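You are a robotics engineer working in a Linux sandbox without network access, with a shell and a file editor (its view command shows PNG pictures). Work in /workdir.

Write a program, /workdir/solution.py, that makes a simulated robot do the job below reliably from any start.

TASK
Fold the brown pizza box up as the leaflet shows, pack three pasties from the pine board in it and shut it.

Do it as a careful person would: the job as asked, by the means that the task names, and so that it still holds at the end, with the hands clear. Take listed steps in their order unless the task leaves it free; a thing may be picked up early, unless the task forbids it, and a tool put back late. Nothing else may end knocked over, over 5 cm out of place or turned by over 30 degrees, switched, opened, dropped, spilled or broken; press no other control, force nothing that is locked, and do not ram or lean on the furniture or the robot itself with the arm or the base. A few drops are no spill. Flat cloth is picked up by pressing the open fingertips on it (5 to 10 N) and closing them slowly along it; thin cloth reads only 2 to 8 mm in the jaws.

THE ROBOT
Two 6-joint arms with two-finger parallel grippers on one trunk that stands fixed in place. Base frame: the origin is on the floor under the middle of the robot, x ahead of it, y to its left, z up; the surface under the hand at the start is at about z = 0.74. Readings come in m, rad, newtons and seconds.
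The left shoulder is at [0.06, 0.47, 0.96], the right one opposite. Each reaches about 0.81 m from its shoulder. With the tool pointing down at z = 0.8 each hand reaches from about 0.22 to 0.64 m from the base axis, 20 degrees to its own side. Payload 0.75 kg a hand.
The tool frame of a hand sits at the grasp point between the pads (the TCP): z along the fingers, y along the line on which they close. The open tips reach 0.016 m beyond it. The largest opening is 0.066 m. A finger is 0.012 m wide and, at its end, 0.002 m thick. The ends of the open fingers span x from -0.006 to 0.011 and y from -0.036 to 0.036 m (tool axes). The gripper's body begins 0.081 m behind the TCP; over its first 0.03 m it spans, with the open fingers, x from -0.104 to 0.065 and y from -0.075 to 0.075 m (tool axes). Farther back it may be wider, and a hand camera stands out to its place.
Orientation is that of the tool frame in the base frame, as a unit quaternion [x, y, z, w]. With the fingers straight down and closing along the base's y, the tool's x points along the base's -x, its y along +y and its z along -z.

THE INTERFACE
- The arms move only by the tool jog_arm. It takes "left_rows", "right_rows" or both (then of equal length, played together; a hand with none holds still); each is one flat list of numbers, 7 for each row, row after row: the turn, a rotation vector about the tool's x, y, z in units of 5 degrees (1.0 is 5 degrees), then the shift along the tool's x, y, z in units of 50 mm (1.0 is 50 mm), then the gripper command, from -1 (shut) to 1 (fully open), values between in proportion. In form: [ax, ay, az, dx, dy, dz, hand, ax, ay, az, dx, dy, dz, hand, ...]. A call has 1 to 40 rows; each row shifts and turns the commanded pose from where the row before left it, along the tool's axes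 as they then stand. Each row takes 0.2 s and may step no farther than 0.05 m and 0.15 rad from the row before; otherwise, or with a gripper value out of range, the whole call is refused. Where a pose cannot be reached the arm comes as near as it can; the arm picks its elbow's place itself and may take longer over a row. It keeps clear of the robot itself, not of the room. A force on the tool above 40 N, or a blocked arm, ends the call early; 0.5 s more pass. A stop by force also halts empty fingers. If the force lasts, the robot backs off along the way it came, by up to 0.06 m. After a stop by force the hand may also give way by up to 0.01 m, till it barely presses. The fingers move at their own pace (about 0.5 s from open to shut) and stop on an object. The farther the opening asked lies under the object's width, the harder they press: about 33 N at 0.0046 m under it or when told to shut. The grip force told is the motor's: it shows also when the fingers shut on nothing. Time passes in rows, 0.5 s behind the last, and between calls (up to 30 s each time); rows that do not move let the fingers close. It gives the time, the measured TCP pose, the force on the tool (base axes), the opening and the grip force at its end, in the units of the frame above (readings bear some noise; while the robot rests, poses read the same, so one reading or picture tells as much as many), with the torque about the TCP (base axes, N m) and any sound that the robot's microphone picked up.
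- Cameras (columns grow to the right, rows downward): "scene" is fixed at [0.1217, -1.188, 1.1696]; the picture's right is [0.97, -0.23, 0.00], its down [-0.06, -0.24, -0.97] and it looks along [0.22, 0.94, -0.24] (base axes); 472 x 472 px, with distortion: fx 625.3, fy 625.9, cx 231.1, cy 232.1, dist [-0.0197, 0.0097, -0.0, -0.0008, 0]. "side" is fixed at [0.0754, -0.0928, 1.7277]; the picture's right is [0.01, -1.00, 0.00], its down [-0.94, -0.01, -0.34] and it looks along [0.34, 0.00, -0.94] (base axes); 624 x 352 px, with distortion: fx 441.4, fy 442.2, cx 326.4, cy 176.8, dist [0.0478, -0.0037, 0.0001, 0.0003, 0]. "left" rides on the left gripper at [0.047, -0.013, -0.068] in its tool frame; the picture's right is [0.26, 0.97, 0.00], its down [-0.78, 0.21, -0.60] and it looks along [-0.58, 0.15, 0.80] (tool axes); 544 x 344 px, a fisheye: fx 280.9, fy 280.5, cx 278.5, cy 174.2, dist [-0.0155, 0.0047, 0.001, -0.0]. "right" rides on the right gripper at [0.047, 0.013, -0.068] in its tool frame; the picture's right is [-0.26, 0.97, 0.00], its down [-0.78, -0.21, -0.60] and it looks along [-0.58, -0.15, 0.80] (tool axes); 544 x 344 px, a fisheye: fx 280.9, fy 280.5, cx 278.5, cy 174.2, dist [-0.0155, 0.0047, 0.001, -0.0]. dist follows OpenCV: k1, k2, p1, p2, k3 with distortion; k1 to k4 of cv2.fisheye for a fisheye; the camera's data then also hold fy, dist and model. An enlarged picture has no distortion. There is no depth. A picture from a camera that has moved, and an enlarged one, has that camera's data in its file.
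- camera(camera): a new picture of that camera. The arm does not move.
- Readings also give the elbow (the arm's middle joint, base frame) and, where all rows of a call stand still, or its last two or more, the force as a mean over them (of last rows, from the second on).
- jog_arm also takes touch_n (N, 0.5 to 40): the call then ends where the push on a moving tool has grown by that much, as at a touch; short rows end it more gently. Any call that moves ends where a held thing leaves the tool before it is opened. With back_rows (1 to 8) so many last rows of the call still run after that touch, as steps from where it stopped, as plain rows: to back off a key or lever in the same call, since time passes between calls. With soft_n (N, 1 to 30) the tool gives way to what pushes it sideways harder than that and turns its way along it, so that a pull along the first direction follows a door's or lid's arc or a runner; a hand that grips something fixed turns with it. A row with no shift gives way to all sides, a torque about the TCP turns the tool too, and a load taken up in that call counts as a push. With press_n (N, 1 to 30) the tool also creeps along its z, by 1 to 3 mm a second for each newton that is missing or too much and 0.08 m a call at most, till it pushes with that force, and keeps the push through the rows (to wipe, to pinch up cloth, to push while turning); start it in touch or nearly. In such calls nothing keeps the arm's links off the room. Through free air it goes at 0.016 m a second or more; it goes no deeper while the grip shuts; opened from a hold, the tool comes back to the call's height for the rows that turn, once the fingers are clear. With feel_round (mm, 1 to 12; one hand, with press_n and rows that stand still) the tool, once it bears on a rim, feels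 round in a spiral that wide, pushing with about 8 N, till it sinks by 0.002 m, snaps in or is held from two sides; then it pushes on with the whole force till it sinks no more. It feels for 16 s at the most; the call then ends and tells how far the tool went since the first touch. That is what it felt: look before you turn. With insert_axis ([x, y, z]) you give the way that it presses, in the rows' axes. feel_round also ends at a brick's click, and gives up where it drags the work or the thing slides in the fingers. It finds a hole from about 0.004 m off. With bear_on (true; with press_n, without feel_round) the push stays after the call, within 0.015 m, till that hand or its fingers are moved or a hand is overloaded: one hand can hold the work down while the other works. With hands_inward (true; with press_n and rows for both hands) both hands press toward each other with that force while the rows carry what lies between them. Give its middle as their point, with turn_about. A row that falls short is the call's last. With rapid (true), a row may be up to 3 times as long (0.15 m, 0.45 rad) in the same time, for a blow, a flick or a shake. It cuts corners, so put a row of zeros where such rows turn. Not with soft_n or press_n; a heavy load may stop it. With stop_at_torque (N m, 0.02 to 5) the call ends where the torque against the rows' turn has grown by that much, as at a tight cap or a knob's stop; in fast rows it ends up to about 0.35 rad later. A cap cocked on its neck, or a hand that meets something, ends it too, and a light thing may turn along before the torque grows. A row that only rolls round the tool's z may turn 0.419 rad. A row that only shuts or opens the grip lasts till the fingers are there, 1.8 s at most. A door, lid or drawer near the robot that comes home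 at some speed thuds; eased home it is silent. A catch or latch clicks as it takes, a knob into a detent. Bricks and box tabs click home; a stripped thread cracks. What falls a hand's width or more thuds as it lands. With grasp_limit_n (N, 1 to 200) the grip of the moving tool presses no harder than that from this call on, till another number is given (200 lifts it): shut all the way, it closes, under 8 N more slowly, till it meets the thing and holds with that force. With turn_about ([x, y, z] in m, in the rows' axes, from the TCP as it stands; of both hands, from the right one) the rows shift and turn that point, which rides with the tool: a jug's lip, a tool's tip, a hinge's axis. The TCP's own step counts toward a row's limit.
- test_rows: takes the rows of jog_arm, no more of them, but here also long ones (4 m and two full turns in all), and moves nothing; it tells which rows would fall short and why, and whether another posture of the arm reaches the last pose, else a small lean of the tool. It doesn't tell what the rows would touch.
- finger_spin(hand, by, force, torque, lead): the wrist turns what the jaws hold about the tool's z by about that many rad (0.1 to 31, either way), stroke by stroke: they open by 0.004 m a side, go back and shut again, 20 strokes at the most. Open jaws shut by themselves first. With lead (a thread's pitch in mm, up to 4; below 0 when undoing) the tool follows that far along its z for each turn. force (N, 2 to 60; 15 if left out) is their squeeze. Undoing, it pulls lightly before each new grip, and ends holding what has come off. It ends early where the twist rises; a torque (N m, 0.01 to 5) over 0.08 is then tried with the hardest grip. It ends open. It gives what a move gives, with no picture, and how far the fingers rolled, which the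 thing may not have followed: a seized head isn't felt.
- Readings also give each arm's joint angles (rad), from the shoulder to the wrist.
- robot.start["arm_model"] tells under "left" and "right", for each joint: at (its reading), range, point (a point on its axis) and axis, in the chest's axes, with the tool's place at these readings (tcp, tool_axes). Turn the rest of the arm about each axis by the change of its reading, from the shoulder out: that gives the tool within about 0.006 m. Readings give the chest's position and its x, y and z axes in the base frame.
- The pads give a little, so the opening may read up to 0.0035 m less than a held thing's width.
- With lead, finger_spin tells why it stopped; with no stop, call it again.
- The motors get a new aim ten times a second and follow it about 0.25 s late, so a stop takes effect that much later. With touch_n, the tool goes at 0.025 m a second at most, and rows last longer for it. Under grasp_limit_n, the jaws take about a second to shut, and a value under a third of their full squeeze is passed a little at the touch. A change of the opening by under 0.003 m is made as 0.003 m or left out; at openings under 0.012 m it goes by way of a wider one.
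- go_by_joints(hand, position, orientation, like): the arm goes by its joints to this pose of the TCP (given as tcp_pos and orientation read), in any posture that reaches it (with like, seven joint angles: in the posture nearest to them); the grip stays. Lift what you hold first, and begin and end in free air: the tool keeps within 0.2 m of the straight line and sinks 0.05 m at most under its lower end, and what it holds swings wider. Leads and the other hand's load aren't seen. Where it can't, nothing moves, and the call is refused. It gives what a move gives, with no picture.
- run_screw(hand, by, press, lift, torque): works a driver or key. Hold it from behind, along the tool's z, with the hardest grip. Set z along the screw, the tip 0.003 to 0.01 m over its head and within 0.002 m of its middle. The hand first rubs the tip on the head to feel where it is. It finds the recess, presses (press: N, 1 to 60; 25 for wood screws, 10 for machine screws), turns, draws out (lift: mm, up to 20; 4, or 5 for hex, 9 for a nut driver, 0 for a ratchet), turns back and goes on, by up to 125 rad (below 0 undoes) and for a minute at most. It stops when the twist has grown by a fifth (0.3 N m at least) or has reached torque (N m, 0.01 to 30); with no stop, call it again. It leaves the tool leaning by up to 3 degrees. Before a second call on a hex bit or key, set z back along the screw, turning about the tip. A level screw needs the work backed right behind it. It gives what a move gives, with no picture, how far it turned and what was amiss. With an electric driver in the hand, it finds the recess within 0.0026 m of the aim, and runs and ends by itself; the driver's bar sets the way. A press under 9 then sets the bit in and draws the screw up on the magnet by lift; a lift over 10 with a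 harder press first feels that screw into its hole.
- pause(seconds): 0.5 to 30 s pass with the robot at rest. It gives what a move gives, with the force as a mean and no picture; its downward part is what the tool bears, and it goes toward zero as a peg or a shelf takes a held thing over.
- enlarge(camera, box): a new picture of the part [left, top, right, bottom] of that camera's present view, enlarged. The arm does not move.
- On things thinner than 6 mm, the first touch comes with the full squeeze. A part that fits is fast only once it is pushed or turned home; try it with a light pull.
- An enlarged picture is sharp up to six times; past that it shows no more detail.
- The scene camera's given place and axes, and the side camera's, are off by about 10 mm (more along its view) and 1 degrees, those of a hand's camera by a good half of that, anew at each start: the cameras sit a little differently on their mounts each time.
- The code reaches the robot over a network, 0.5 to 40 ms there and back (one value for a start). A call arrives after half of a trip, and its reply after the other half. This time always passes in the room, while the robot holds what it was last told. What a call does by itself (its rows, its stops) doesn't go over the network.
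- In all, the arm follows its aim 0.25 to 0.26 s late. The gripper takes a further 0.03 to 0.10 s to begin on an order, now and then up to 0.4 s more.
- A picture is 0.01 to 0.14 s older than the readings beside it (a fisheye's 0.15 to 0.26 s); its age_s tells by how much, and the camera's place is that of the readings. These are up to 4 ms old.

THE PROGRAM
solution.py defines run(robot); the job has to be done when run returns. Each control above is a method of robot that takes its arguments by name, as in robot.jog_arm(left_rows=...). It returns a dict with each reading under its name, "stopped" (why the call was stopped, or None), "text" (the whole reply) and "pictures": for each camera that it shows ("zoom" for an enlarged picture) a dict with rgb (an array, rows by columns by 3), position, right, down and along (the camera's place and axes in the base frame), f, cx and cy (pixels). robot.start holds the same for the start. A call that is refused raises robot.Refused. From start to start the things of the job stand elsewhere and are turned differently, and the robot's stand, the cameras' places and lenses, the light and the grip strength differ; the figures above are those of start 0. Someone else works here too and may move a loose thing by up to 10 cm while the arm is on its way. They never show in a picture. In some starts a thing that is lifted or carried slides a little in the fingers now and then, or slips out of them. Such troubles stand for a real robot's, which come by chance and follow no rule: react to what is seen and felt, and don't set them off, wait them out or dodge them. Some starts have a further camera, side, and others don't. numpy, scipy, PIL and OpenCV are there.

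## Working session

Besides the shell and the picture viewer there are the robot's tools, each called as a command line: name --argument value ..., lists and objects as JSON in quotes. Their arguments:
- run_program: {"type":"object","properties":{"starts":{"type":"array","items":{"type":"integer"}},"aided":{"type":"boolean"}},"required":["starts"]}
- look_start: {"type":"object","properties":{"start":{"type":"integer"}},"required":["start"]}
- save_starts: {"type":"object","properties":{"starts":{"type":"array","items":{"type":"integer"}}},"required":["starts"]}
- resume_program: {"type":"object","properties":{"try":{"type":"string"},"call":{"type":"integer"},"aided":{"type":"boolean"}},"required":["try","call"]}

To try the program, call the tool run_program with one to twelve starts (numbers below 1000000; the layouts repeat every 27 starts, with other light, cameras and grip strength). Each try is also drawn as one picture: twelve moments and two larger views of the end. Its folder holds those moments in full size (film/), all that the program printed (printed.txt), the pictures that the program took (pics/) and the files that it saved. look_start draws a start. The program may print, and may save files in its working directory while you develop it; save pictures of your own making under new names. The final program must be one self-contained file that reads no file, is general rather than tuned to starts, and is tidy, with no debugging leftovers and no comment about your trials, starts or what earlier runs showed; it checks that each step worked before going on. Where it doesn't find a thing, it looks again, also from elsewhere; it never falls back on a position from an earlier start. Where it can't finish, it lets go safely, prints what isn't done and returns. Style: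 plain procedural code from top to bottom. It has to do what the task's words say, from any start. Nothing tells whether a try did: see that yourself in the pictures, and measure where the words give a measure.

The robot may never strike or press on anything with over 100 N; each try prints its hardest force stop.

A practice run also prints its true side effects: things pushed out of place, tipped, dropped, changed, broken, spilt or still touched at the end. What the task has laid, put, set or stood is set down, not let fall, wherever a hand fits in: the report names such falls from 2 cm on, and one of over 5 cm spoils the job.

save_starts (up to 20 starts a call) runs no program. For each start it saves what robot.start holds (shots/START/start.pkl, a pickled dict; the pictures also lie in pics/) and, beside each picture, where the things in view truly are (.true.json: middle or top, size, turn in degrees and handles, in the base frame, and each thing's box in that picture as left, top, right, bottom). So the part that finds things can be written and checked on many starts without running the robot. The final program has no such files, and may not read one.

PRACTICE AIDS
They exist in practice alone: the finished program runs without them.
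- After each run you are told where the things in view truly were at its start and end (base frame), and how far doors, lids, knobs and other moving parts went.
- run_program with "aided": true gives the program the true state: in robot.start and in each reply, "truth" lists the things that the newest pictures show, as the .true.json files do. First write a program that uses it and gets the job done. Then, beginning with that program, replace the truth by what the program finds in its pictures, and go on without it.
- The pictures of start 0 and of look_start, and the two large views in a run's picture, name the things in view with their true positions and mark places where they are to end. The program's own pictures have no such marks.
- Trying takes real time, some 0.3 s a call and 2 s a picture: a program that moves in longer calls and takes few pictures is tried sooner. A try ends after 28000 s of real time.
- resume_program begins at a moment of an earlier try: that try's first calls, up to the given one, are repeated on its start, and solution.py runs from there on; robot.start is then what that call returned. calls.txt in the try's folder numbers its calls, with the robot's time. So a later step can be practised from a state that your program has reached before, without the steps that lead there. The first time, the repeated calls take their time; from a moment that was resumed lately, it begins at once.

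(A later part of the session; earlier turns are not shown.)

```bash
cd /workdir && ls && ls src dev && wc -l src/*.py && cat src/e_walls.py
```

```text
__pycache__
dev
leaf.png
m_scene0.png
m_scene1.png
m_scene2.png
m_side0.png
m_side1.png
m_side2.png
pics
runs
shots
solution.py
src
start0
summ.py
t.png
tops0.png
tops1.png
dev:
__pycache__
an.py
cal1.py
cal12.pkl
cal2.py
cal8.pkl
cam.py
crop.py
dev_solution.py
ears.py
ed.py
f1.py
f2.py
fmax.py
fr.py
geo.py
h.py
kin.py
lg.py
mont.py
mosaic.py
off.py
p.py
pr.py
reach.py
sl.py
solution_066.py
solution_073.py
solution_078.py
src_054
src_059
src_065
src_067
src_070
src_073
src_078
step.py
sysid.py
sysid2.py
sysid3.py
t1.py
t2.py
t3.py
t4.py
t5.py
t6.py
t7.py
t8.py
t9.py
tops.py
true_poses.npy
v.py
vb.py
vis.py
w.py
x.py

src:
a_base.py
b_arms.py
c_sight.py
d_start.py
e_walls.py
f_front.py
g_lid.py
i_pack.py
k_shut.py
m_run.py
  167 src/a_base.py
  221 src/b_arms.py
  250 src/c_sight.py
   79 src/d_start.py
  208 src/e_walls.py
   92 src/f_front.py
  119 src/g_lid.py
  209 src/i_pack.py
  107 src/k_shut.py
   26 src/m_run.py
 1478 total
# ---------------------------------------------------------------- the side walls and their ears

def other(hand):
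    return 'left' if hand == 'right' else 'right'


def wall_name(s):
    return 'far' if s > 0 else 'near'


def ear_name(s, end):
    return wall_name(s) + (' back ear' if end > 0 else ' front ear')


def lookout(hand, rise=0):
    """Where a hand looks at the box from; a raised lid calls for higher places."""
    x, y = np.clip(known('x'), 330, 435), max(SIDE[hand] * known('y'), -30)
    if known('back') < 15:
        return mirror_pose(hand, x - 35, y + 170, 130 + rise, across(hand, 0, 5))
    if known('lid') > 20:
        return mirror_pose(hand, x - 35, y + 250 + SIDE[hand] * 70, 190 + rise, across(hand, 0, 10))
    if hand == 'right':
        return mirror_pose(hand, x - 15, y + 10 + rise, 200 + rise, across(hand, 0, 15))
    return mirror_pose(hand, x - 40, y + 300 - rise, 300, lengthwise(hand, 0, 20))


def judge(pictures, outcomes, spread, search=None):
    """Keeps the outcome (crease -> angle) that fits the pictures best; tells whether all of them agree with it."""
    before, fits = dict(EST), []
    for outcome in outcomes or [{}]:
        EST.update(x=before['x'].copy(), P=before['P'].copy())
        for name, angle in outcome.items():
            expect(name, angle, spread)
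        scores = [look(picture, None if i else search) for i, picture in enumerate(pictures)]
        if min(scores) > 0:
            fits.append((sum(scores), dict(EST)))
    EST.update(max(fits, key=lambda fit: fit[0], default=(0, before))[1])
    return bool(fits)


def inspect(*outcomes, spread=10):
    """Looks at the box with both hands; if it is not where it should be, searches for it, also from higher up."""
    for rise in (0, 60):
        move(**{h: [lookout(h, rise)] for h in HANDS}, wait=2, trim=True)
        loosen(6, 3)
        pictures, search = [snapshot(hand) for hand in HANDS], (140, known('yaw') + np.arange(-32, 33, 4))
        if judge(pictures, outcomes, spread) or judge(pictures[::-1], outcomes, spread, search):
            return
    raise Trouble('the box was not recognised')


def prise_wall(s, hand, firmer):
    """Pinches a flat side wall between its edge and the bottom and rolls the hand, so that the wall stays raised.

    The other hand lifts the edge first, which lets this hand take it well up on the pad. The inner fingertips hold
    by friction alone, and a hand that rolls toward the robot bears on them less, so it is told to push harder.
    """
    helper = other(hand)
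    leans = {hand: 16 - 4 * s, helper: 25 + 5 * s}
    touch, closing, rolling, squeeze = (18, 24, 24, 10) if s > 0 else (8, 12, 9, 13)
    closing, rolling = closing + firmer, rolling + firmer

    def pinch(h, z, roll, width, force=0, grip=None, u=81, v=72, rows=1):
        waypoint = at(np.array([s * u, SIDE[h] * v, z + 5 * sind(leans[h]) + roll / 12]), across(h, -s * roll, leans[h]),
                      width, -s * SIDE[h], (0, 0, -force), rows)
        return dict(waypoint, w=grip or width)

    move(**{h: [pinch(h, 70, -2.5, 64), pinch(h, 15, -2.5, 64)] for h in HANDS}, wait=1, trim=True)
    move(**{h: [pinch(h, 2, -2.5, 64), pinch(h, 2, -2.5, 64, touch if h == helper else 6, rows=2)]
            for h in HANDS}, speed=10)
    move(**{helper: [pinch(helper, 2, -2.5, 59, touch, 44)]}, wait=4, grasp_limit_n=10)
    move(**{helper: [pinch(helper, 2, roll, 59, rolling, 44) for roll in (-2, 6.5)],
            hand: [pinch(hand, 2, -2, 64, 6), pinch(hand, 2, 0, 64, closing)]}, spin=2.5)
    move(**{hand: [pinch(hand, 2, 0, 57, closing, 36)]}, wait=4, grasp_limit_n=squeeze)
    eased = opening(helper) + 3
    move(**{helper: [pinch(helper, 2, 6.5, 59, touch, eased)]}, wait=1)
    u = 81
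    for roll in (12, 26, 40):
        move(**{hand: [pinch(hand, 2, roll, opening(hand), rolling, 36, u)]}, spin=3, wait=8 * (roll == 40))
        u = np.clip(s * tip(hand, -s * SIDE[hand])[0], 81, 88)
    width, aside = opening(hand), pinch(hand, 60, 0, OPEN, v=100)
    move(**{hand: [pinch(hand, 2, 40, width, u=u), pinch(hand, 20, 40, width, u=u), aside],
            helper: [pinch(helper, 2, 6.5, 59, force, eased) for force in (touch, touch, 0)]}, speed=10)
    move(**{helper: [pinch(helper, 20, 6.5, 59, 0, eased), pinch(helper, 60, 0, OPEN)], hand: [aside]}, grasp_limit_n=200)


def sweep_wall(s, hand, force):
    """Hooks a fingertip under a raised side wall and holds the wall folded far over, for it springs back."""
    helper = other(hand)
    lean, tilt, weight = (28, 13, 18) if s > 0 else (15, 18, 15)

    def hook(u, z, push=(0, 0, 0), rows=1):
        return at(np.array([s * u, SIDE[hand] * 85, z + 5 * sind(lean)]), across(hand, s * tilt, lean),
                  OPEN, s * SIDE[hand], push, rows)

    def hold(z, down=0, outward=0):
        return at(np.array([-s * 10, SIDE[helper] * 22, z + 2.5]), across(helper, 0, 30), 0, 0, (s * outward, 0, -down))

    def fold(angle, radius, gap, inward, up, rows=1):
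        u, z = 91.5 + radius * cosd(angle) + gap * sind(angle), 1.5 + radius * sind(angle) - gap * cosd(angle)
        return {hand: hook(u, z, (-s * inward, 0, up), rows), helper: hold(2, weight, 0.6 * inward)}

    move(**{helper: [hold(90), hold(15)], hand: [hook(150, 70), hook(150, 15)]}, wait=1, trim=True)
    move(**{helper: [hold(2), dict(hold(2, weight), rows=2)], hand: [hook(148, 3), hook(136, 3)]}, speed=8)
    arc = ((20, 43, 10, 4, 1), (30, 42, 9, 6, 3), (45, 39, 6, 6, 4), (60, 35, 3, 6, 3), (80, 32, 2, 6, 1),
           (100, 32, 2, 7, -1), (120, 33, 2, 7, -4), (135, 35, 2, 6, -6), (143, 36, 2, 5, -force, 2))
    move(**together(*[fold(*step) for step in arc]), speed=5, wait=40)
    spring = {angle: np.clip((angle - 90) * 0.08, 0, 6) for angle in range(145, 60, -20)}
    move(**together(*[fold(a, 32, 2, push * sind(a), push * cosd(a)) for a, push in spring.items()]), speed=10)
    move(**{hand: [hook(115, 45), hook(115, 90)]})
    move(**{helper: [hold(2), hold(90)]})


def raise_wall(s):
    """Folds a side wall up, with the blank at the distance from the robot at which the hands can do so."""
    name, hand, force = wall_name(s), 'left' if s > 0 else 'right', 9
    for tries in range(8):
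        if known(name) > 82:
            return
        (shift_box if s > 0 else slide_blank)(416 - 23 * s, 20)
        if known(name) < 14:
            attempt(prise_wall, s, hand, 2.5 * (tries % 3))
            inspect({name: 25}, {name: 0})
        else:
            attempt(sweep_wall, s, hand, force)
            inspect({name: 85, ear_name(s, -1): -10, ear_name(s, 1): -10}, {name: known(name)})
            force = min(force + 4, 18)
    raise Trouble(f'the {name} side wall does not stay up')


def on_wall(hand, s, z=24, width=0, force=(0, 0, 0), pitch=0, rows=1):
    """A waypoint for the hand that holds the box by a side wall, leaving room for the other hand."""
    v = SIDE[hand] * (55 if known('front') < 80 else 45)
    return at(np.array([s * 92, v, z]), across(hand, s, 22 + pitch), width, 0, force, rows)


def check_grip(hand, what, layers=1):
    if abs(opening(hand) - layers * CARD) > 2.1:
        raise Trouble(f'{what} is not in the jaws')


def hold_wall(hand, s, force=12):
    """Takes hold of a side wall from above and presses the box onto the table with it."""
    move(**{hand: [on_wall(hand, s, width=44), on_wall(hand, s, rows=3)]}, speed=12, wait=2)
    check_grip(hand, f'the {wall_name(s)} side wall')
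    move(**{hand: [on_wall(hand, s, force=(0, 0, -force), rows=2)]})


def release_wall(hand, s):
    move(**{hand: [on_wall(hand, s), on_wall(hand, s, width=30, rows=3), on_wall(hand, s, 90, 30)]}, speed=15)


def shift_box(x, y):
    """Slides the box by a side wall till it stands square to the robot at x, y."""
    hand = 'left' if known('back') < 15 else 'right'

    def drag(s):
        aside = {'right': [mirror_pose('right', 350, 260, 160, across('right', 0, 5))]} if hand == 'left' else {}
        move(**{hand: [on_wall(hand, s, z, 44) for z in (130, 65)]}, **aside, wait=1, trim=True)
        hold_wall(hand, s, 0)
        for name, value in (('x', x), ('y', y), ('yaw', 0)):
            expect(name, value)
        move(**{hand: [on_wall(hand, s)]}, speed=8, spin=2, wait=1)
        release_wall(hand, s)

    for _ in range(5):
        if not misplaced(x, y, 12, 4):
            return
        attempt(drag, 1 if known('x') < 350 and known('far') > 75 else -1)
        inspect()
    raise Trouble('the box does not slide')


def sweep_ear(s, end):
    """Leads an ear round its crease with one finger and squeezes it toward its wall, which the other hand holds."""
    hand = 'left' if end > 0 else 'right'
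    helper, r = other(hand), across(hand, 0, 28)

    def finger(angle, z=22, radius=37, force=0):
        u = 93 - radius * sind(angle)
        return at(np.array([s * u, end * (93.2 + radius * cosd(angle)), z]), r, np.clip(113 - u, 20, OPEN),
                  -s * SIDE[hand], force * np.array([-s * cosd(angle), -end * sind(angle), 0]))

    def squeeze(width, u):
        return at(np.array([s * u, end * 63, 22]), r, width)

    start = min(known(ear_name(s, end)), 0) - 35
    move(**{hand: [finger(start, 85, 48), finger(start, 65, 48)],
            helper: [on_wall(helper, s, z, 44) for z in (90, 65)]}, wait=1, trim=True)
    hold_wall(helper, s)
    move(**{hand: [finger(start, 22, 48)]}, speed=12)
    arc = [finger(angle, force=1.5) for angle in range(-40, 141, 20)]
    move(**{hand: arc + [squeeze(36, 88), squeeze(18 - 4 * end, 88 + end)]}, speed=7, wait=1)
    move(**{hand: [squeeze(50, 83), finger(120), finger(100), finger(80), finger(60), finger(60, 85)]}, speed=12)
    release_wall(helper, s)


def fold_ear(s, end):
    name = ear_name(s, end)
    for _ in range(3):
        shift_box(402 - 8 * s, 20)
        attempt(sweep_ear, s, end)
        inspect({name: 86 + 3 * end}, {name: known(name)}, spread=4)
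        if known(name) > 65:
            return
    raise Trouble(f'the {name} does not stay folded')
```

```bash
cd /workdir && cat src/a_base.py src/b_arms.py && cat src/m_run.py
```

```text
"""Folds the pizza box as the leaflet shows, packs three pasties in it and shuts it.

Lengths are in mm and angles in degrees unless a name says otherwise. The box frame has its origin on the table
under the middle of the box's bottom, u across the box (away from the robot), v toward the lid and z up.
"""
import re

import cv2
import numpy as np
from scipy import ndimage
from scipy.spatial.transform import Rotation

HANDS = ('left', 'right')
SIDE = {'left': 1, 'right': -1}
TABLE = 740.0
OPEN = 66.0
DOWN = np.diag([-1.0, 1.0, -1.0])

NOW = {}      # the robot and its latest readings
ARM = {}      # each arm's model
AIM = {}      # what each hand was last told
EST = {}      # estimate of the arms' errors and of the box, with its covariance


class Trouble(Exception):
    """A step did not go as it should."""


def turn(axis, angle):
    x, y, z = axis
    k = np.array([[0, -z, y], [z, 0, -x], [-y, x, 0]], float)
    a = np.radians(angle)
    return np.eye(3) + np.sin(a) * k + (1 - np.cos(a)) * k @ k


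def rx(angle):
    return turn((1, 0, 0), angle)


def ry(angle):
    return turn((0, 1, 0), angle)


def rz(angle):
    return turn((0, 0, 1), angle)


def to_rotvec(matrix):
    return Rotation.from_matrix(matrix).as_rotvec()


def from_rotvec(vector):
    return Rotation.from_rotvec(vector).as_matrix()


def squared_up(matrix):
    u, _, vt = np.linalg.svd(np.array(matrix, float))
    return u @ vt


def cosd(angle):
    return np.cos(np.radians(angle))


def sind(angle):
    return np.sin(np.radians(angle))


# ---------------------------------------------------------------- the blank

def mirrored(points):
    return [(-u, v) for u, v in points]


def symmetric(points):
    return points + mirrored(points)[::-1]


def blank():
    """Panels of the flat blank: name -> (parent, point on the crease, axis of the crease, outline)."""
    panels = {
        'bottom': (None, None, None, symmetric([(91.5, -96.5), (91.5, 96.5)])),
        'front': ('bottom', (0, -96.5), (-1, 0), symmetric([(92, -144.5), (92, -96.5)])),
        'rim': ('front', (0, -144.5), (-1, 0), symmetric([(87.5, -151.4), (87.5, -144.5)])),
        'inner': ('rim', (0, -151.4), (-1, 0), symmetric(
            [(33, -196.5), (35, -199.5), (66, -199.5), (68, -196.5), (85.5, -196.5), (87.5, -151.4)])),
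        'back': ('bottom', (0, 96.5), (1, 0), symmetric([(90, 96.5), (90, 144.8)])),
        'lid': ('back', (0, 144.8), (1, 0), symmetric([(87, 144.8), (87, 328)])),
        'flap': ('lid', (0, 328), (1, 0), symmetric([(81, 328), (71, 368)])),
    }
    wall = [(91.5, -93.2), (139.5, -93.2), (139.5, 93.2), (91.5, 93.2)]
    front_ear = [(94.5, -93.2), (94.5, -153.5), (128, -153.5), (138, -133.5), (138, -93.2)]
    back_ear = [(94.5, 93.2), (94.5, 149), (128, 149), (138, 129), (138, 93.2)]
    wing = [(87, 152.5), (95, 154), (102, 158.5), (110, 165.5), (117, 175), (123, 185), (127.5, 196),
            (127.5, 305), (87, 320)]
    for s, name, side in ((-1, 'near', mirrored), (1, 'far', list)):
        panels[name] = ('bottom', (s * 91.5, 0), (0, -s), side(wall))
        panels[name + ' front ear'] = (name, (0, -93.2), (-1, 0), side(front_ear))
        panels[name + ' back ear'] = (name, (0, 93.2), (1, 0), side(back_ear))
        panels[name + ' wing'] = ('lid', (s * 87, 0), (0, -s), side(wing))
    return panels


def along_outlines(step, offset):
    """Points on all panels' outlines, with their directions and their panels' numbers."""
    points, directions, owners = [], [], []
    for i, panel in enumerate(PANELS.values()):
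        corners = np.array(panel[3], float)
        for a, b in zip(corners, np.roll(corners, -1, 0)):
            length = np.linalg.norm(b - a)
            n = max(1, round(length / step))
            for t in (np.arange(n) + offset) / n:
                points.append([*(a + t * (b - a)), 0])
                directions.append([*((b - a) / length), 0])
                owners.append(i)
    return np.array(points), np.array(directions), np.array(owners)


PANELS = blank()
NAMES = list(PANELS)
CARD = 3.0
EDGE_POINTS, EDGE_DIRECTIONS, EDGE_OWNERS = along_outlines(5, 0.5)
RING_POINTS, _, RING_OWNERS = along_outlines(8, 0)

# Where things stand in the estimate: for each arm its joints' offsets (rad), its foot's shift and its camera's
# shift and turn (rad); the box's place and yaw; the creases' angles; what is left over in a single picture.
SLOT = {'left': 0, 'right': 15, 'x': 30, 'y': 31, 'yaw': 32, **{n: 32 + i for i, n in enumerate(NAMES) if i}}
SPARE = 32 + len(NAMES)


def known(name):
    return EST['x'][SLOT[name]]


def expect(name, value=None, spread=0.0):
    """Says what one of the box's figures should now be, and how unsure that is."""
    i = SLOT[name]
    if value is None:
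        EST['P'][i, i] += spread ** 2
    else:
        EST['x'][i] = value
        EST['P'][i, :] = EST['P'][:, i] = 0
        EST['P'][i, i] = spread ** 2 + 1e-4


def box_frame(x=None):
    x = EST['x'] if x is None else x
    return rz(x[SLOT['yaw']]), np.array([x[SLOT['x']], x[SLOT['y']], TABLE])


def panel_frames(x):
    """For each panel the turn and shift that take the flat blank's points to the base frame."""
    frames = {'bottom': box_frame(x)}
    for name in NAMES[1:]:
        parent, point, axis, _ = PANELS[name]
        fold, pivot = turn((*axis, 0), x[SLOT[name]]), np.array([*point, CARD / 2])
        r, t = frames[parent]
        frames[name] = (r @ fold, r @ (pivot - fold @ pivot) + t)
    return frames


def placed(frames, points, owners):
    r = np.array([f[0] for f in frames.values()])[owners]
    t = np.array([f[1] for f in frames.values()])[owners]
    return np.einsum('nij,nj->ni', r, points) + t


# ---------------------------------------------------------------- the arms

JOINTS = [0, 1, 3, 4, 5, 6]
STIFFNESS = np.array([50, 265, 227, 20, 50, 10.0])       # N m / rad


def forward(hand, q):
    """The tool's place and turn at these joint angles, the Jacobian and the joints' places."""
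    arm = ARM[hand]
    r, t, axes, points = np.eye(3), np.zeros(3), [], []
    for axis, point, angle in zip(arm['axes'], arm['points'], q - arm['at']):
        axes.append(r @ axis)
        points.append(r @ point + t)
        step = turn(axis, np.degrees(angle))
        r, t = r @ step, t + r @ (point - step @ point)
    p, axes, points = r @ arm['p'] + t, np.array(axes), np.array(points)
    return p, r @ arm['R'], np.vstack([np.cross(axes, p - points).T, axes.T]), points


def inverse(hand, p, r, q):
    """Joint angles near q for this pose, and whether they reach it."""
    scale = np.repeat([1e-3, 1], 3)
    for _ in range(60):
        p0, r0, jacobian, _ = forward(hand, q)
        error = np.r_[p - p0, to_rotvec(r @ r0.T)] * scale
        if np.abs(error).max() < 1e-6:
            break
        j = jacobian * scale[:, None]
        step = np.linalg.solve(j.T @ j + 1e-6 * np.eye(6), j.T @ error)
        q = q + step * min(1, 0.3 / np.abs(step).max())
    low, high = ARM[hand]['range'].T
    return q, np.abs(error).max() < 1e-4 and (q > low).all() and (q < high).all()


def read_pose(hand):
    reading = NOW['reading']
    return 1000 * np.array(reading[hand + '_tcp_pos']), Rotation.from_quat(reading[hand + '_orientation']).as_matrix()


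def read_joints(hand):
    return inverse(hand, *read_pose(hand), np.array(NOW['reading'][hand + '_joint angles'])[JOINTS])[0]


def opening(hand):
    return 1000 * NOW['reading'][hand + '_width']


def true_pose(hand, q, x=None):
    """Where the tool is when the motors read q."""
    errors = (EST['x'] if x is None else x)[SLOT[hand]:]
    p, r, jacobian, _ = forward(hand, q + errors[:6])
    return p + errors[6:9], r, jacobian


def joints_for(hand, p, r, near):
    """What the motors must read for the tool to be at this pose, and whether they can."""
    errors = EST['x'][SLOT[hand]:]
    q, reached = inverse(hand, p - errors[6:9], r, near + errors[:6])
    return q - errors[:6], reached


def lead(hand, q, heading, force):
    """How far the soft joints' command has to lead against friction, weight and the force to be exerted."""
    _, _, jacobian, points = forward(hand, q)
    arm = np.hypot(*(points[4] - points[1])[:2]) / 1000 - 0.45
    forearm = np.hypot(*(points[4] - points[2])[:2]) / 1000 - 0.25
    friction = np.array([1.8, 13 + 26 * arm, 6.5 + 10 * forearm, 2.5, 2.5, 2.5])
    weight = np.array([0, -19 - 50 * arm, -7 - 40 * forearm, 0, 0, 0])
    return (heading * friction + weight + jacobian[:3].T @ force / STIFFNESS) / 1000


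def begin(robot):
    NOW.update(robot=robot, reading=robot.start, clicks=0)
    arm_spread = np.r_[np.radians([0.8, 0.5, 0.8, 2.5, 2.5, 2.5]), [3] * 3, [6] * 3, np.radians([0.5] * 3)]
    spread = np.r_[arm_spread, arm_spread, np.full(SPARE + 6 - 30, 0.01)]
    EST.update(x=np.zeros(SPARE + 6), P=np.diag(spread ** 2))
    chest = 1000 * np.array(robot.start['chest position'])
    for hand in HANDS:
        model = robot.start['arm_model'][hand]
        axes = np.array(model['axis'])[JOINTS]
        ARM[hand] = dict(at=np.array(model['at'])[JOINTS], range=np.array(model['range'])[JOINTS],
                         axes=axes / np.linalg.norm(axes, axis=1)[:, None],
                         points=1000 * np.array(model['point'])[JOINTS] + chest,
                         p=1000 * np.array(model['tcp']) + chest, R=squared_up(np.array(model['tool_axes']).T))
        p, q, still = read_pose(hand)[0], read_joints(hand), np.zeros(6)
        bias = inverse(hand, p, DOWN, q)[0] - q - lead(hand, q, still, np.zeros(3))
        AIM[hand] = dict(q=q, w=OPEN, F=np.zeros(3), heading=still, bias=bias, sent=(p, DOWN))


def aimed(hand):
    """The waypoint that a hand was last sent to."""
    p, r, _ = true_pose(hand, AIM[hand]['q'])
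    return dict(p=p, R=r, w=AIM[hand]['w'], F=AIM[hand]['F'])


def plan(paths, speed, spin):
    """Each hand's aims, row by row, through its waypoints; the hands pass their waypoints together."""
    aims = {hand: [AIM[hand]] for hand in paths}
    start = {hand: aimed(hand) for hand in paths}
    for i in range(max(map(len, paths.values()))):
        end = {hand: {**start[hand], 'rows': 1, **path[min(i, len(path) - 1)]} for hand, path in paths.items()}
        swing = {hand: to_rotvec(start[hand]['R'].T @ end[hand]['R']) for hand in paths}
        n = int(np.ceil(max(max(np.linalg.norm(end[h]['p'] - start[h]['p']) / speed, end[h]['rows'],
                                np.degrees(np.linalg.norm(swing[h])) / spin) for h in paths) - 1e-6))
        for t in np.arange(1, n + 1) / n:
            for hand in paths:
                a, b, last = start[hand], end[hand], aims[hand][-1]
                p, w, force = [a[k] + t * (np.asarray(b[k]) - a[k]) for k in 'pwF']
                q, reached = joints_for(hand, p, a['R'] @ from_rotvec(t * swing[hand]), last['q'])
                if not reached:
                    raise Trouble(f'the {hand} hand cannot reach {np.round(p)}')
                heading = np.clip(last['heading'] + (q - last['q']) / 0.001, -1, 1)
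                sent = forward(hand, q + lead(hand, q, heading, force) + last['bias'])[:2]
                aims[hand].append(dict(last, q=q, w=w, F=force, heading=heading, sent=sent, leg=i))
        start = end
    return aims


def as_rows(aims):
    """Rows for jog_arm, each with the aim that it leaves; too long a step is split."""
    rows = {hand: [] for hand in aims}
    for i in range(1, len(next(iter(aims.values())))):
        steps = {h: (a[i]['sent'][0] - a[i - 1]['sent'][0], to_rotvec(a[i - 1]['sent'][1].T @ a[i]['sent'][1]))
                 for h, a in aims.items()}
        n = int(max(max(np.linalg.norm(shift) / 49, np.linalg.norm(swing) / 0.148) for shift, swing in steps.values())) + 1
        for hand, (shift, swing) in steps.items():
            (p, r), aim = aims[hand][i - 1]['sent'], aims[hand][i]
            for _ in range(n):
                row = [*np.degrees(swing / n) / 5, *r.T @ shift / n / 50, np.clip(2 * aim['w'] / OPEN - 1, -1, 1)]
                p, r = p + shift / n, r @ from_rotvec(swing / n)
                rows[hand].append(([float(v) for v in row], dict(aim, sent=(p, r))))
    return rows


def move(speed=30, spin=7, wait=0, trim=False, carrying=False, **args):
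    """Moves the hands through their waypoints (left=[...], right=[...]) at speed mm and spin degrees a row.

    wait adds rows at rest; trim, for free air only, learns what is left of the arms' lag. Card that slides from
    between the fingers stops the robot; unless something is being carried, the move then goes on.
    """
    paths = {hand: args.pop(hand) for hand in HANDS if hand in args}
    resting = {hand: [aimed(hand)] for hand in HANDS if hand not in paths}
    rows = as_rows(plan(paths, speed, spin))
    for hand_rows in rows.values():
        row, aim = hand_rows[-1]
        hand_rows += [([0.0] * 6 + row[6:], aim)] * wait
    for first in range(0, len(next(iter(rows.values()))), 40):
        parts = {hand: hand_rows[first:first + 40] for hand, hand_rows in rows.items()}
        flat = {hand + '_rows': [v for row, _ in part for v in row] for hand, part in parts.items()}
        reply = NOW['reading'] = NOW['robot'].jog_arm(**flat, **args)
        NOW['clicks'] += sum(line.count('click') for line in reply['text'].split('\n') if 'heard' in line)
        stop = reply['stopped'] or ('out of reach' in reply['text'] and 'a pose was out of reach')
        row = re.search(r'stopped in row (\d+)', stop or '')
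        for hand, part in parts.items():
            AIM[hand] = part[min(int(row[1]), len(part)) - 1 if row else -1][1]
        if stop:
            for hand in HANDS if reply['stopped'] else parts:
                AIM[hand] = dict(AIM[hand], q=read_joints(hand), F=np.zeros(3), sent=read_pose(hand))
            if carrying or 'left the tool' not in stop:
                raise Trouble(stop)
            rest = {hand: path[min(AIM[hand]['leg'], len(path) - 1):] for hand, path in paths.items()}
            return move(speed, spin, wait, trim, **rest, **resting, **args)
    for hand in paths if trim else ():
        AIM[hand] = dict(AIM[hand], bias=AIM[hand]['bias'] + AIM[hand]['q'] - read_joints(hand))


def withdraw(hands=HANDS):
    """Lets go, draws each hand back along its fingers and lifts it, as far as that can be done."""
    for hand in hands:
        AIM[hand] = dict(AIM[hand], w=min(OPEN, opening(hand) + 16))
        loose = dict(aimed(hand), F=np.zeros(3), rows=3)
        back = loose['p'] - 50 * loose['R'][:, 2]
        for place, limit in ((loose['p'], 4), (back, 4), (np.r_[back[:2], max(back[2], TABLE + 130)], 200)):
            try:
                move(**{hand: [dict(loose, p=place)]}, speed=15, grasp_limit_n=limit)
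            except Trouble as trouble:
                print(f'Withdrawing: {trouble}')


def attempt(step, *args, hands=HANDS):
    """Runs a step and tells whether it ran through; if not, the hands withdraw so that it can be tried again."""
    try:
        step(*args)
    except Trouble as trouble:
        print(f'{step.__name__}: {trouble}')
        withdraw(hands)
        return False
    return True


def tip_offset(width, finger):
    return np.array([2.5, finger * width / 2, 16])


def at(point, r, width, finger=0, force=(0, 0, 0), rows=1, frame=None):
    """A waypoint: fingertip -1 or 1 (0: their middle) at a point of the box frame, pushing with a force."""
    axes, origin = frame or box_frame()
    return dict(p=origin + axes @ (point - r @ tip_offset(width, finger)), R=axes @ r, w=width,
                F=axes @ np.array(force, float), rows=rows)


def tip(hand, finger=0):
    """Where a fingertip is, in the box frame."""
    p, r, _ = true_pose(hand, read_joints(hand))
    axes, origin = box_frame()
    return axes.T @ (p + r @ tip_offset(opening(hand), finger) - origin)


def across(hand, tilt=0, lean=20):
    """The tool's turn with the jaws across the box, leaning toward +u by tilt and toward its own arm by lean."""
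    return ry(tilt) @ rx(-SIDE[hand] * lean) @ rz(-SIDE[hand] * 90) @ DOWN


def lengthwise(hand, tilt=0, lean=20):
    """The same with the jaws along the box."""
    return ry(tilt) @ rx(-SIDE[hand] * lean) @ DOWN


ROOM = (np.eye(3), np.array([0, 0, TABLE]))


# ---------------------------------------------------------------- the job

def fold_sides():
    for s in (-1, 1):
        raise_wall(s)


def fold_ears():
    for s in (1, -1):
        for end in (-1, 1):
            fold_ear(s, end)


def run(robot):
    begin(robot)
    steps = [('find the blank', survey), ('fold the side walls', fold_sides), ('fold the ears', fold_ears),
             ('fold and lock the front wall', fold_front), ('raise the back wall and the lid', fold_back),
             ('fold the wings and the flap', fold_wings_and_flap), ('pack the pasties', pack), ('shut the box', shut)]
    for i, (_, step) in enumerate(steps):
        try:
            step()
        except (Trouble, robot.Refused) as trouble:
            withdraw()
            print(f'Stopped, because {trouble}. Not done:', '; '.join(name for name, _ in steps[i:]))
            return
    print('The box is folded, packed and shut.')
```

```bash
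cd /workdir && diff -r dev/src_078 src; cat dev/h.py dev/w.py dev/dev_solution.py dev/vb.py; ls runs | tail -20
```

```text
diff -r dev/src_078/d_start.py src/d_start.py
41c41
< def stroke(step):
---
> def stroke(step, force):
59,60c59,60
<     move(**together(tips(3, start), tips(3, start, 7, rows=2), tips(3, start, 7, 0.6), tips(3, end, 7, 0.6)),
<          speed=8, spin=2, wait=1)
---
>     move(**together(tips(3, start), tips(3, start, force, rows=2), tips(3, start, force, 0.6),
>                     tips(3, end, force, 0.6)), speed=8, spin=2, wait=1)
66c66
<     for _ in range(10):
---
>     for strokes in range(12):
71c71
<         attempt(stroke, step)
---
>         attempt(stroke, step, 7 if strokes < 5 or strokes % 2 else 11)
diff -r dev/src_078/e_walls.py src/e_walls.py
52c52
< def prise_wall(s, hand):
---
> def prise_wall(s, hand, firmer):
55c55,56
<     The other hand lifts the edge first, which lets this hand take it well up on the pad.
---
>     The other hand lifts the edge first, which lets this hand take it well up on the pad. The inner fingertips hold
>     by friction alone, and a hand that rolls toward the robot bears on them less, so it is told to push harder.
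58c59,61
<     leans, pushes = {hand: 16 - 4 * s, helper: 25 + 5 * s}, {hand: 15 + 3 * s, helper: 13 + 5 * s}
---
>     leans = {hand: 16 - 4 * s, helper: 25 + 5 * s}
>     touch, closing, rolling, squeeze = (18, 24, 24, 10) if s > 0 else (8, 12, 9, 13)
>     closing, rolling = closing + firmer, rolling + firmer
60,61c63,64
<     def pinch(h, z, roll, width, force=0, grip=None, u=81, rows=1):
<         waypoint = at(np.array([s * u, SIDE[h] * 72, z + 5 * sind(leans[h]) + roll / 12]), across(h, -s * roll, leans[h]),
---
>     def pinch(h, z, roll, width, force=0, grip=None, u=81, v=72, rows=1):
>         waypoint = at(np.array([s * u, SIDE[h] * v, z + 5 * sind(leans[h]) + roll / 12]), across(h, -s * roll, leans[h]),
66c69
<     move(**{h: [pinch(h, 2, -2.5, 64), pinch(h, 2, -2.5, 64, pushes[h] if h == helper else 6, rows=2)]
---
>     move(**{h: [pinch(h, 2, -2.5, 64), pinch(h, 2, -2.5, 64, touch if h == helper else 6, rows=2)]
68,71c71,74
<     move(**{helper: [pinch(helper, 2, -2.5, 59, pushes[helper], 44)]}, wait=4, grasp_limit_n=10)
<     move(**{helper: [pinch(helper, 2, 6.5, 59, pushes[helper], 44)],
<             hand: [pinch(hand, 2, 0, 64, 6), pinch(hand, 2, 0, 64, pushes[hand])]}, spin=2.5)
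<     move(**{hand: [pinch(hand, 2, 0, 57, pushes[hand], 42)]}, wait=4, grasp_limit_n=13)
---
>     move(**{helper: [pinch(helper, 2, -2.5, 59, touch, 44)]}, wait=4, grasp_limit_n=10)
>     move(**{helper: [pinch(helper, 2, roll, 59, rolling, 44) for roll in (-2, 6.5)],
>             hand: [pinch(hand, 2, -2, 64, 6), pinch(hand, 2, 0, 64, closing)]}, spin=2.5)
>     move(**{hand: [pinch(hand, 2, 0, 57, closing, 36)]}, wait=4, grasp_limit_n=squeeze)
73c76
<     move(**{helper: [pinch(helper, 2, 6.5, 59, min(12, pushes[helper]), eased)]}, wait=1)
---
>     move(**{helper: [pinch(helper, 2, 6.5, 59, touch, eased)]}, wait=1)
76c79
<         move(**{hand: [pinch(hand, 2, roll, opening(hand), pushes[hand] - 3, 42, u)]}, spin=3, wait=8 * (roll == 40))
---
>         move(**{hand: [pinch(hand, 2, roll, opening(hand), rolling, 36, u)]}, spin=3, wait=8 * (roll == 40))
78,81c81,84
<     width = opening(hand)
<     move(**{hand: [pinch(hand, 2, 40, width, u=u), pinch(hand, 20, 40, width, u=u), pinch(hand, 60, 0, OPEN)]}, speed=10)
<     move(**{helper: [pinch(helper, 2, 6.5, 59, 0, eased), pinch(helper, 20, 6.5, 59, 0, eased), pinch(helper, 60, 0, OPEN)],
<             hand: [pinch(hand, 60, 0, OPEN)]}, grasp_limit_n=200)
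---
>     width, aside = opening(hand), pinch(hand, 60, 0, OPEN, v=100)
>     move(**{hand: [pinch(hand, 2, 40, width, u=u), pinch(hand, 20, 40, width, u=u), aside],
>             helper: [pinch(helper, 2, 6.5, 59, force, eased) for force in (touch, touch, 0)]}, speed=10)
>     move(**{helper: [pinch(helper, 20, 6.5, 59, 0, eased), pinch(helper, 60, 0, OPEN)], hand: [aside]}, grasp_limit_n=200)
86c89,90
<     helper, lean, tilt = other(hand), 21.5 + 6.5 * s, 15.5 - 2.5 * s
---
>     helper = other(hand)
>     lean, tilt, weight = (28, 13, 18) if s > 0 else (15, 18, 15)
93c97
<         return at(np.array([-s * 10, SIDE[helper] * 15, z + 2.5]), across(helper, 0, 30), 0, 0, (s * outward, 0, -down))
---
>         return at(np.array([-s * 10, SIDE[helper] * 22, z + 2.5]), across(helper, 0, 30), 0, 0, (s * outward, 0, -down))
97c101
<         return {hand: hook(u, z, (-s * inward, 0, up), rows), helper: hold(2, 18, 0.6 * inward)}
---
>         return {hand: hook(u, z, (-s * inward, 0, up), rows), helper: hold(2, weight, 0.6 * inward)}
100c104
<     move(**{helper: [hold(2), dict(hold(2, 18), rows=2)], hand: [hook(148, 3), hook(136, 3)]}, speed=8)
---
>     move(**{helper: [hold(2), dict(hold(2, weight), rows=2)], hand: [hook(148, 3), hook(136, 3)]}, speed=8)
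113c117
<     for _ in range(8):
---
>     for tries in range(8):
118c122
<             attempt(prise_wall, s, hand)
---
>             attempt(prise_wall, s, hand, 2.5 * (tries % 3))
# development harness: loads the parts of the program, counts calls, keeps checkpoints and prints the truth
import glob, pickle, copy, os, time, traceback
for _f in sorted(glob.glob('/workdir/src/[a-y]_*.py')): exec(compile(open(_f).read(),_f,'exec'))
np.set_printoptions(linewidth=200,suppress=True,precision=1)
TN={'left side':'near','right side':'far','front wall':'front','wall top':'rim','inner wall':'inner','back wall':'back','lid':'lid','lid flap':'flap',
    'left front ear':'near front ear','right front ear':'far front ear','left back ear':'near back ear','right back ear':'far back ear','left wing':'near wing','right wing':'far wing','left lid wing':'near wing','right lid wing':'far wing'}
DEV={'n':0,'truth':{},'marks':{},'pics':[],'log':[]}
class Proxy:
    def __init__(s,r): s.r=r; s.start=r.start; s.Refused=r.Refused
    def __getattr__(s,k):
        def f(**kw):
            r=getattr(s.r,k)(**kw); DEV['n']+=1; note(r)
            if k=='camera' and kw['camera'] in HANDS: DEV['pics'].append(dict(n=DEV['n'],hand=kw['camera'],pic=r['pictures'][kw['camera']],reading=slim(NOW['reading']),EST=copy.deepcopy(EST),truth=copy.deepcopy(DEV['truth'])))
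            if k=='jog_arm':
                extra=[l for l in r['text'].split('\n') if not l.startswith(('left_','right_','chest','time_s','left joints allow','right joints allow','stops so far'))]
                if extra: print('  !!',DEV['n'],' | '.join(extra)[:200])
                DEV['log'].append(dict(n=DEV['n'],r=slim(r),truth=copy.deepcopy(DEV['truth'])))
            return r
        return f
def slim(r): return {k:v for k,v in r.items() if k not in ('pictures','truth','text')}
def note(r):
    T=DEV['truth']; P=[]
    for t in r.get('truth') or []:
        n=t['name']
        if n=='brown pizza box': T['box']=t
        elif n.startswith('brown pizza box ') and 'now' in t: T[TN.get(n[16:],n[16:])]=t['now']
        elif n=='pasty': P.append(t)
        elif not n.startswith('brown'): T[n]=t
    if P: T['pasties']=P
def mark(name):
    DEV['marks'][name]=copy.deepcopy(dict(n=DEV['n'],ARM=ARM,AIM=AIM,EST=EST,NOW={k:(slim(v) if k=='reading' else v) for k,v in NOW.items() if k not in('robot','seen')},truth=DEV['truth']))
    print(f"[{name}: call {DEV['n']}, {NOW['reading']['time_s']:.0f} s]")
def save():
    pickle.dump(DEV['marks'],open('marks.pkl','wb')); pickle.dump(dict(pics=DEV['pics'],log=DEV['log'],ARM=ARM),open('log.pkl','wb'))
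def init(robot,run=None,name=None):
    R=Proxy(robot); note(robot.start)
    if run is None: return begin(R)
    M=pickle.load(open(glob.glob(f'/workdir/runs/{run}*/marks.pkl')[0],'rb')); m=M[name]; DEV['marks']={k:v for k,v in M.items() if v['n']<=m['n']}
    ARM.update(m['ARM']); AIM.update(m['AIM']); EST.update(m['EST']); NOW.update(clicks=0); NOW.update(m['NOW'],robot=R); DEV['n']=m['n']; DEV['truth']=dict(m['truth'],**DEV['truth'])
def pic(c='side'): return NOW['robot'].camera(camera=c)['pictures'][c]
def tb():
    t=DEV['truth'].get('box'); return '?' if not t else f"box {t['centre'][0]*1e3:.0f},{t['centre'][1]*1e3:.0f},{t['yaw']:.0f}"+(f" tilt{t['tilt']} z{t['centre'][2]*1e3-741:.0f}" if t['tilt'] else '')
def eb(): return f"est {known('x'):.1f},{known('y'):.1f},{known('yaw'):.1f}"
def sh(tag,hand=None,finger=0,*parts):
    o=f"{DEV['n']} {tag}"
    if hand: o+=f" {tip(hand,finger).round(1).tolist()} F{np.array(NOW['reading'][hand+'_force']).round().astype(int).tolist()} w{opening(hand):.0f}"
    print(o,*[f"{DEV['truth'].get(p,'?')}" for p in parts],tb())
def angles(): print("   true"," ".join(f"{short(n)}={DEV['truth'].get(n,0):.0f}" for n in NAMES[1:] if abs(DEV["truth"].get(n,0))>2),tb(),eb())
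def short(n): return "".join(w[0] for w in n.split()) if " " in n else n[:2]
def guarded(f):
    def run(robot):
        try: f(robot)
        except Exception: print(traceback.format_exc()[-700:]); mark('error')
        save()
    return run
# logging wrappers: everything goes to log.txt, the top-level steps leave checkpoints
import builtins
_log=[]
def print(*a,**k):
    _log.append(' '.join(map(str,a))); open('log.txt','a').write(_log[-1]+'\n')
def tp(): return str([(*np.round(np.array(t['centre'])*1e3).astype(int).tolist(),round(t['yaw']),t.get('tilt')) for t in DEV['truth'].get('pasties',[])])
def _after(name,f):
    g=globals()[name]
    def w(*a,**k):
        r=g(*a,**k); f(r,*a); return r
    w.__name__=name; globals()[name]=w
def _before(name):
    g=globals()[name]
    def w(*a,**k):
        mark(name+''.join(str(v) for v in a if isinstance(v,int))+'#%d'%len(DEV['marks'])); return g(*a,**k)
    w.__name__=name; globals()[name]=w
DEV['scores']=[]
def _ins(r,*o):
    angles(); ns=sorted({n for x in o for n in x})
    print('     est',DEV['n'],'' if r or r is None else 'FAILED',*[f'{n}={known(n):.0f}' for n in ns],DEV['scores'][-12:]); DEV['scores']=[]
STEPS=('survey','fold_sides','fold_ears','fold_front','fold_back','fold_wings_and_flap','pack','shut')
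if 'OFFLINE' not in globals():
    _after('fit_box',lambda r,*a:DEV['scores'].append(r[2:])); _after('judge',lambda r,p,o,*a:_ins(r,*o)); _after('survey',_ins)
    _after('slide_blank',lambda r,*a:(print('   slid',DEV['n'],tb(),eb(),DEV['scores']),DEV['scores'].clear()))
    _after('feel_down',lambda r,*a:print('   felt',DEV['n'],r,NOW['reading']['right_force'],tip('right').round(1)))
    _after('view_pasties',lambda r,*a:print('   sees',DEV['n'],[(*p['place'].round().astype(int).tolist(),round(p['yaw']),*p['size'].round().astype(int).tolist(),int(len(p['points'])*2.25)) for p in r],'true',tp()))
    _after('under_fingers',lambda r,*a:a[3]==OPEN and print('   under',r,'aside',(lambda L:(lambda M:[round(float(v)) for v in (*M.min(0),*M.max(0))] if len(M) else '')(L[np.abs(L[:,1])<42]))((a[0]-a[1])@rz(a[2])[:2,:2])))
    _after('check_grip',lambda r,*a:print('   grip',a[1],round(opening(a[0]),1)))
    for _n in STEPS+('prise_wall','sweep_wall','sweep_ear','close_front','lock_front','press_rim','raise_lid','roll_wing','squeeze_wing','bend_flap','carry_pasty','draw_in','lead_lid','tuck_flap','push_back_wall'): _before(_n)
_run=run
def finish():
    if DEV.get("quiet"): mark("end"); return save()
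    mark('end'); angles(); print(tp()); save(); builtins.print(*[l[:200] for l in _log[-4:-1]],sep='\n')
def guarded(f):
    def run(robot):
        try: f(robot)
        except Exception: print(traceback.format_exc()[-700:])
        finish()
    return run
@guarded
def run(robot):
    note(robot.start); _run(Proxy(robot))
exec(open('/workdir/dev/h.py').read()); exec(open('/workdir/dev/w.py').read())
DEV["quiet"]=1
_mv=move
def move(*a,**k):
    try: return _mv(*a,**k)
    finally:
        if DEV.get('verbose'):
            s=DEV['verbose']
            print('   mv',DEV['n'],*[f"{h[0]}: in{tip(h,-s*SIDE[h]).round(1).tolist()} out{tip(h,s*SIDE[h])[::2].round(1).tolist()} w{opening(h):.1f} g{NOW['reading'][h+'_finger_force']:.0f} F{np.array(NOW['reading'][h+'_force']).round().astype(int).tolist()}" for h in HANDS],DEV['truth'].get(wall_name(s)),tb())
_pw=prise_wall
def prise_wall(s,*a):
    DEV['verbose']=s
    try: _pw(s,*a)
    finally: DEV['verbose']=0
078_start239
079_start232
080_start232
081_start232
082_start127
082_start14
082_start15
082_start232
082_start301
082_start302
082_start5
082_start7
083_start302
084_start302
085_start232
085_start236
085_start303
085_start305
085_start307
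085_start309
```

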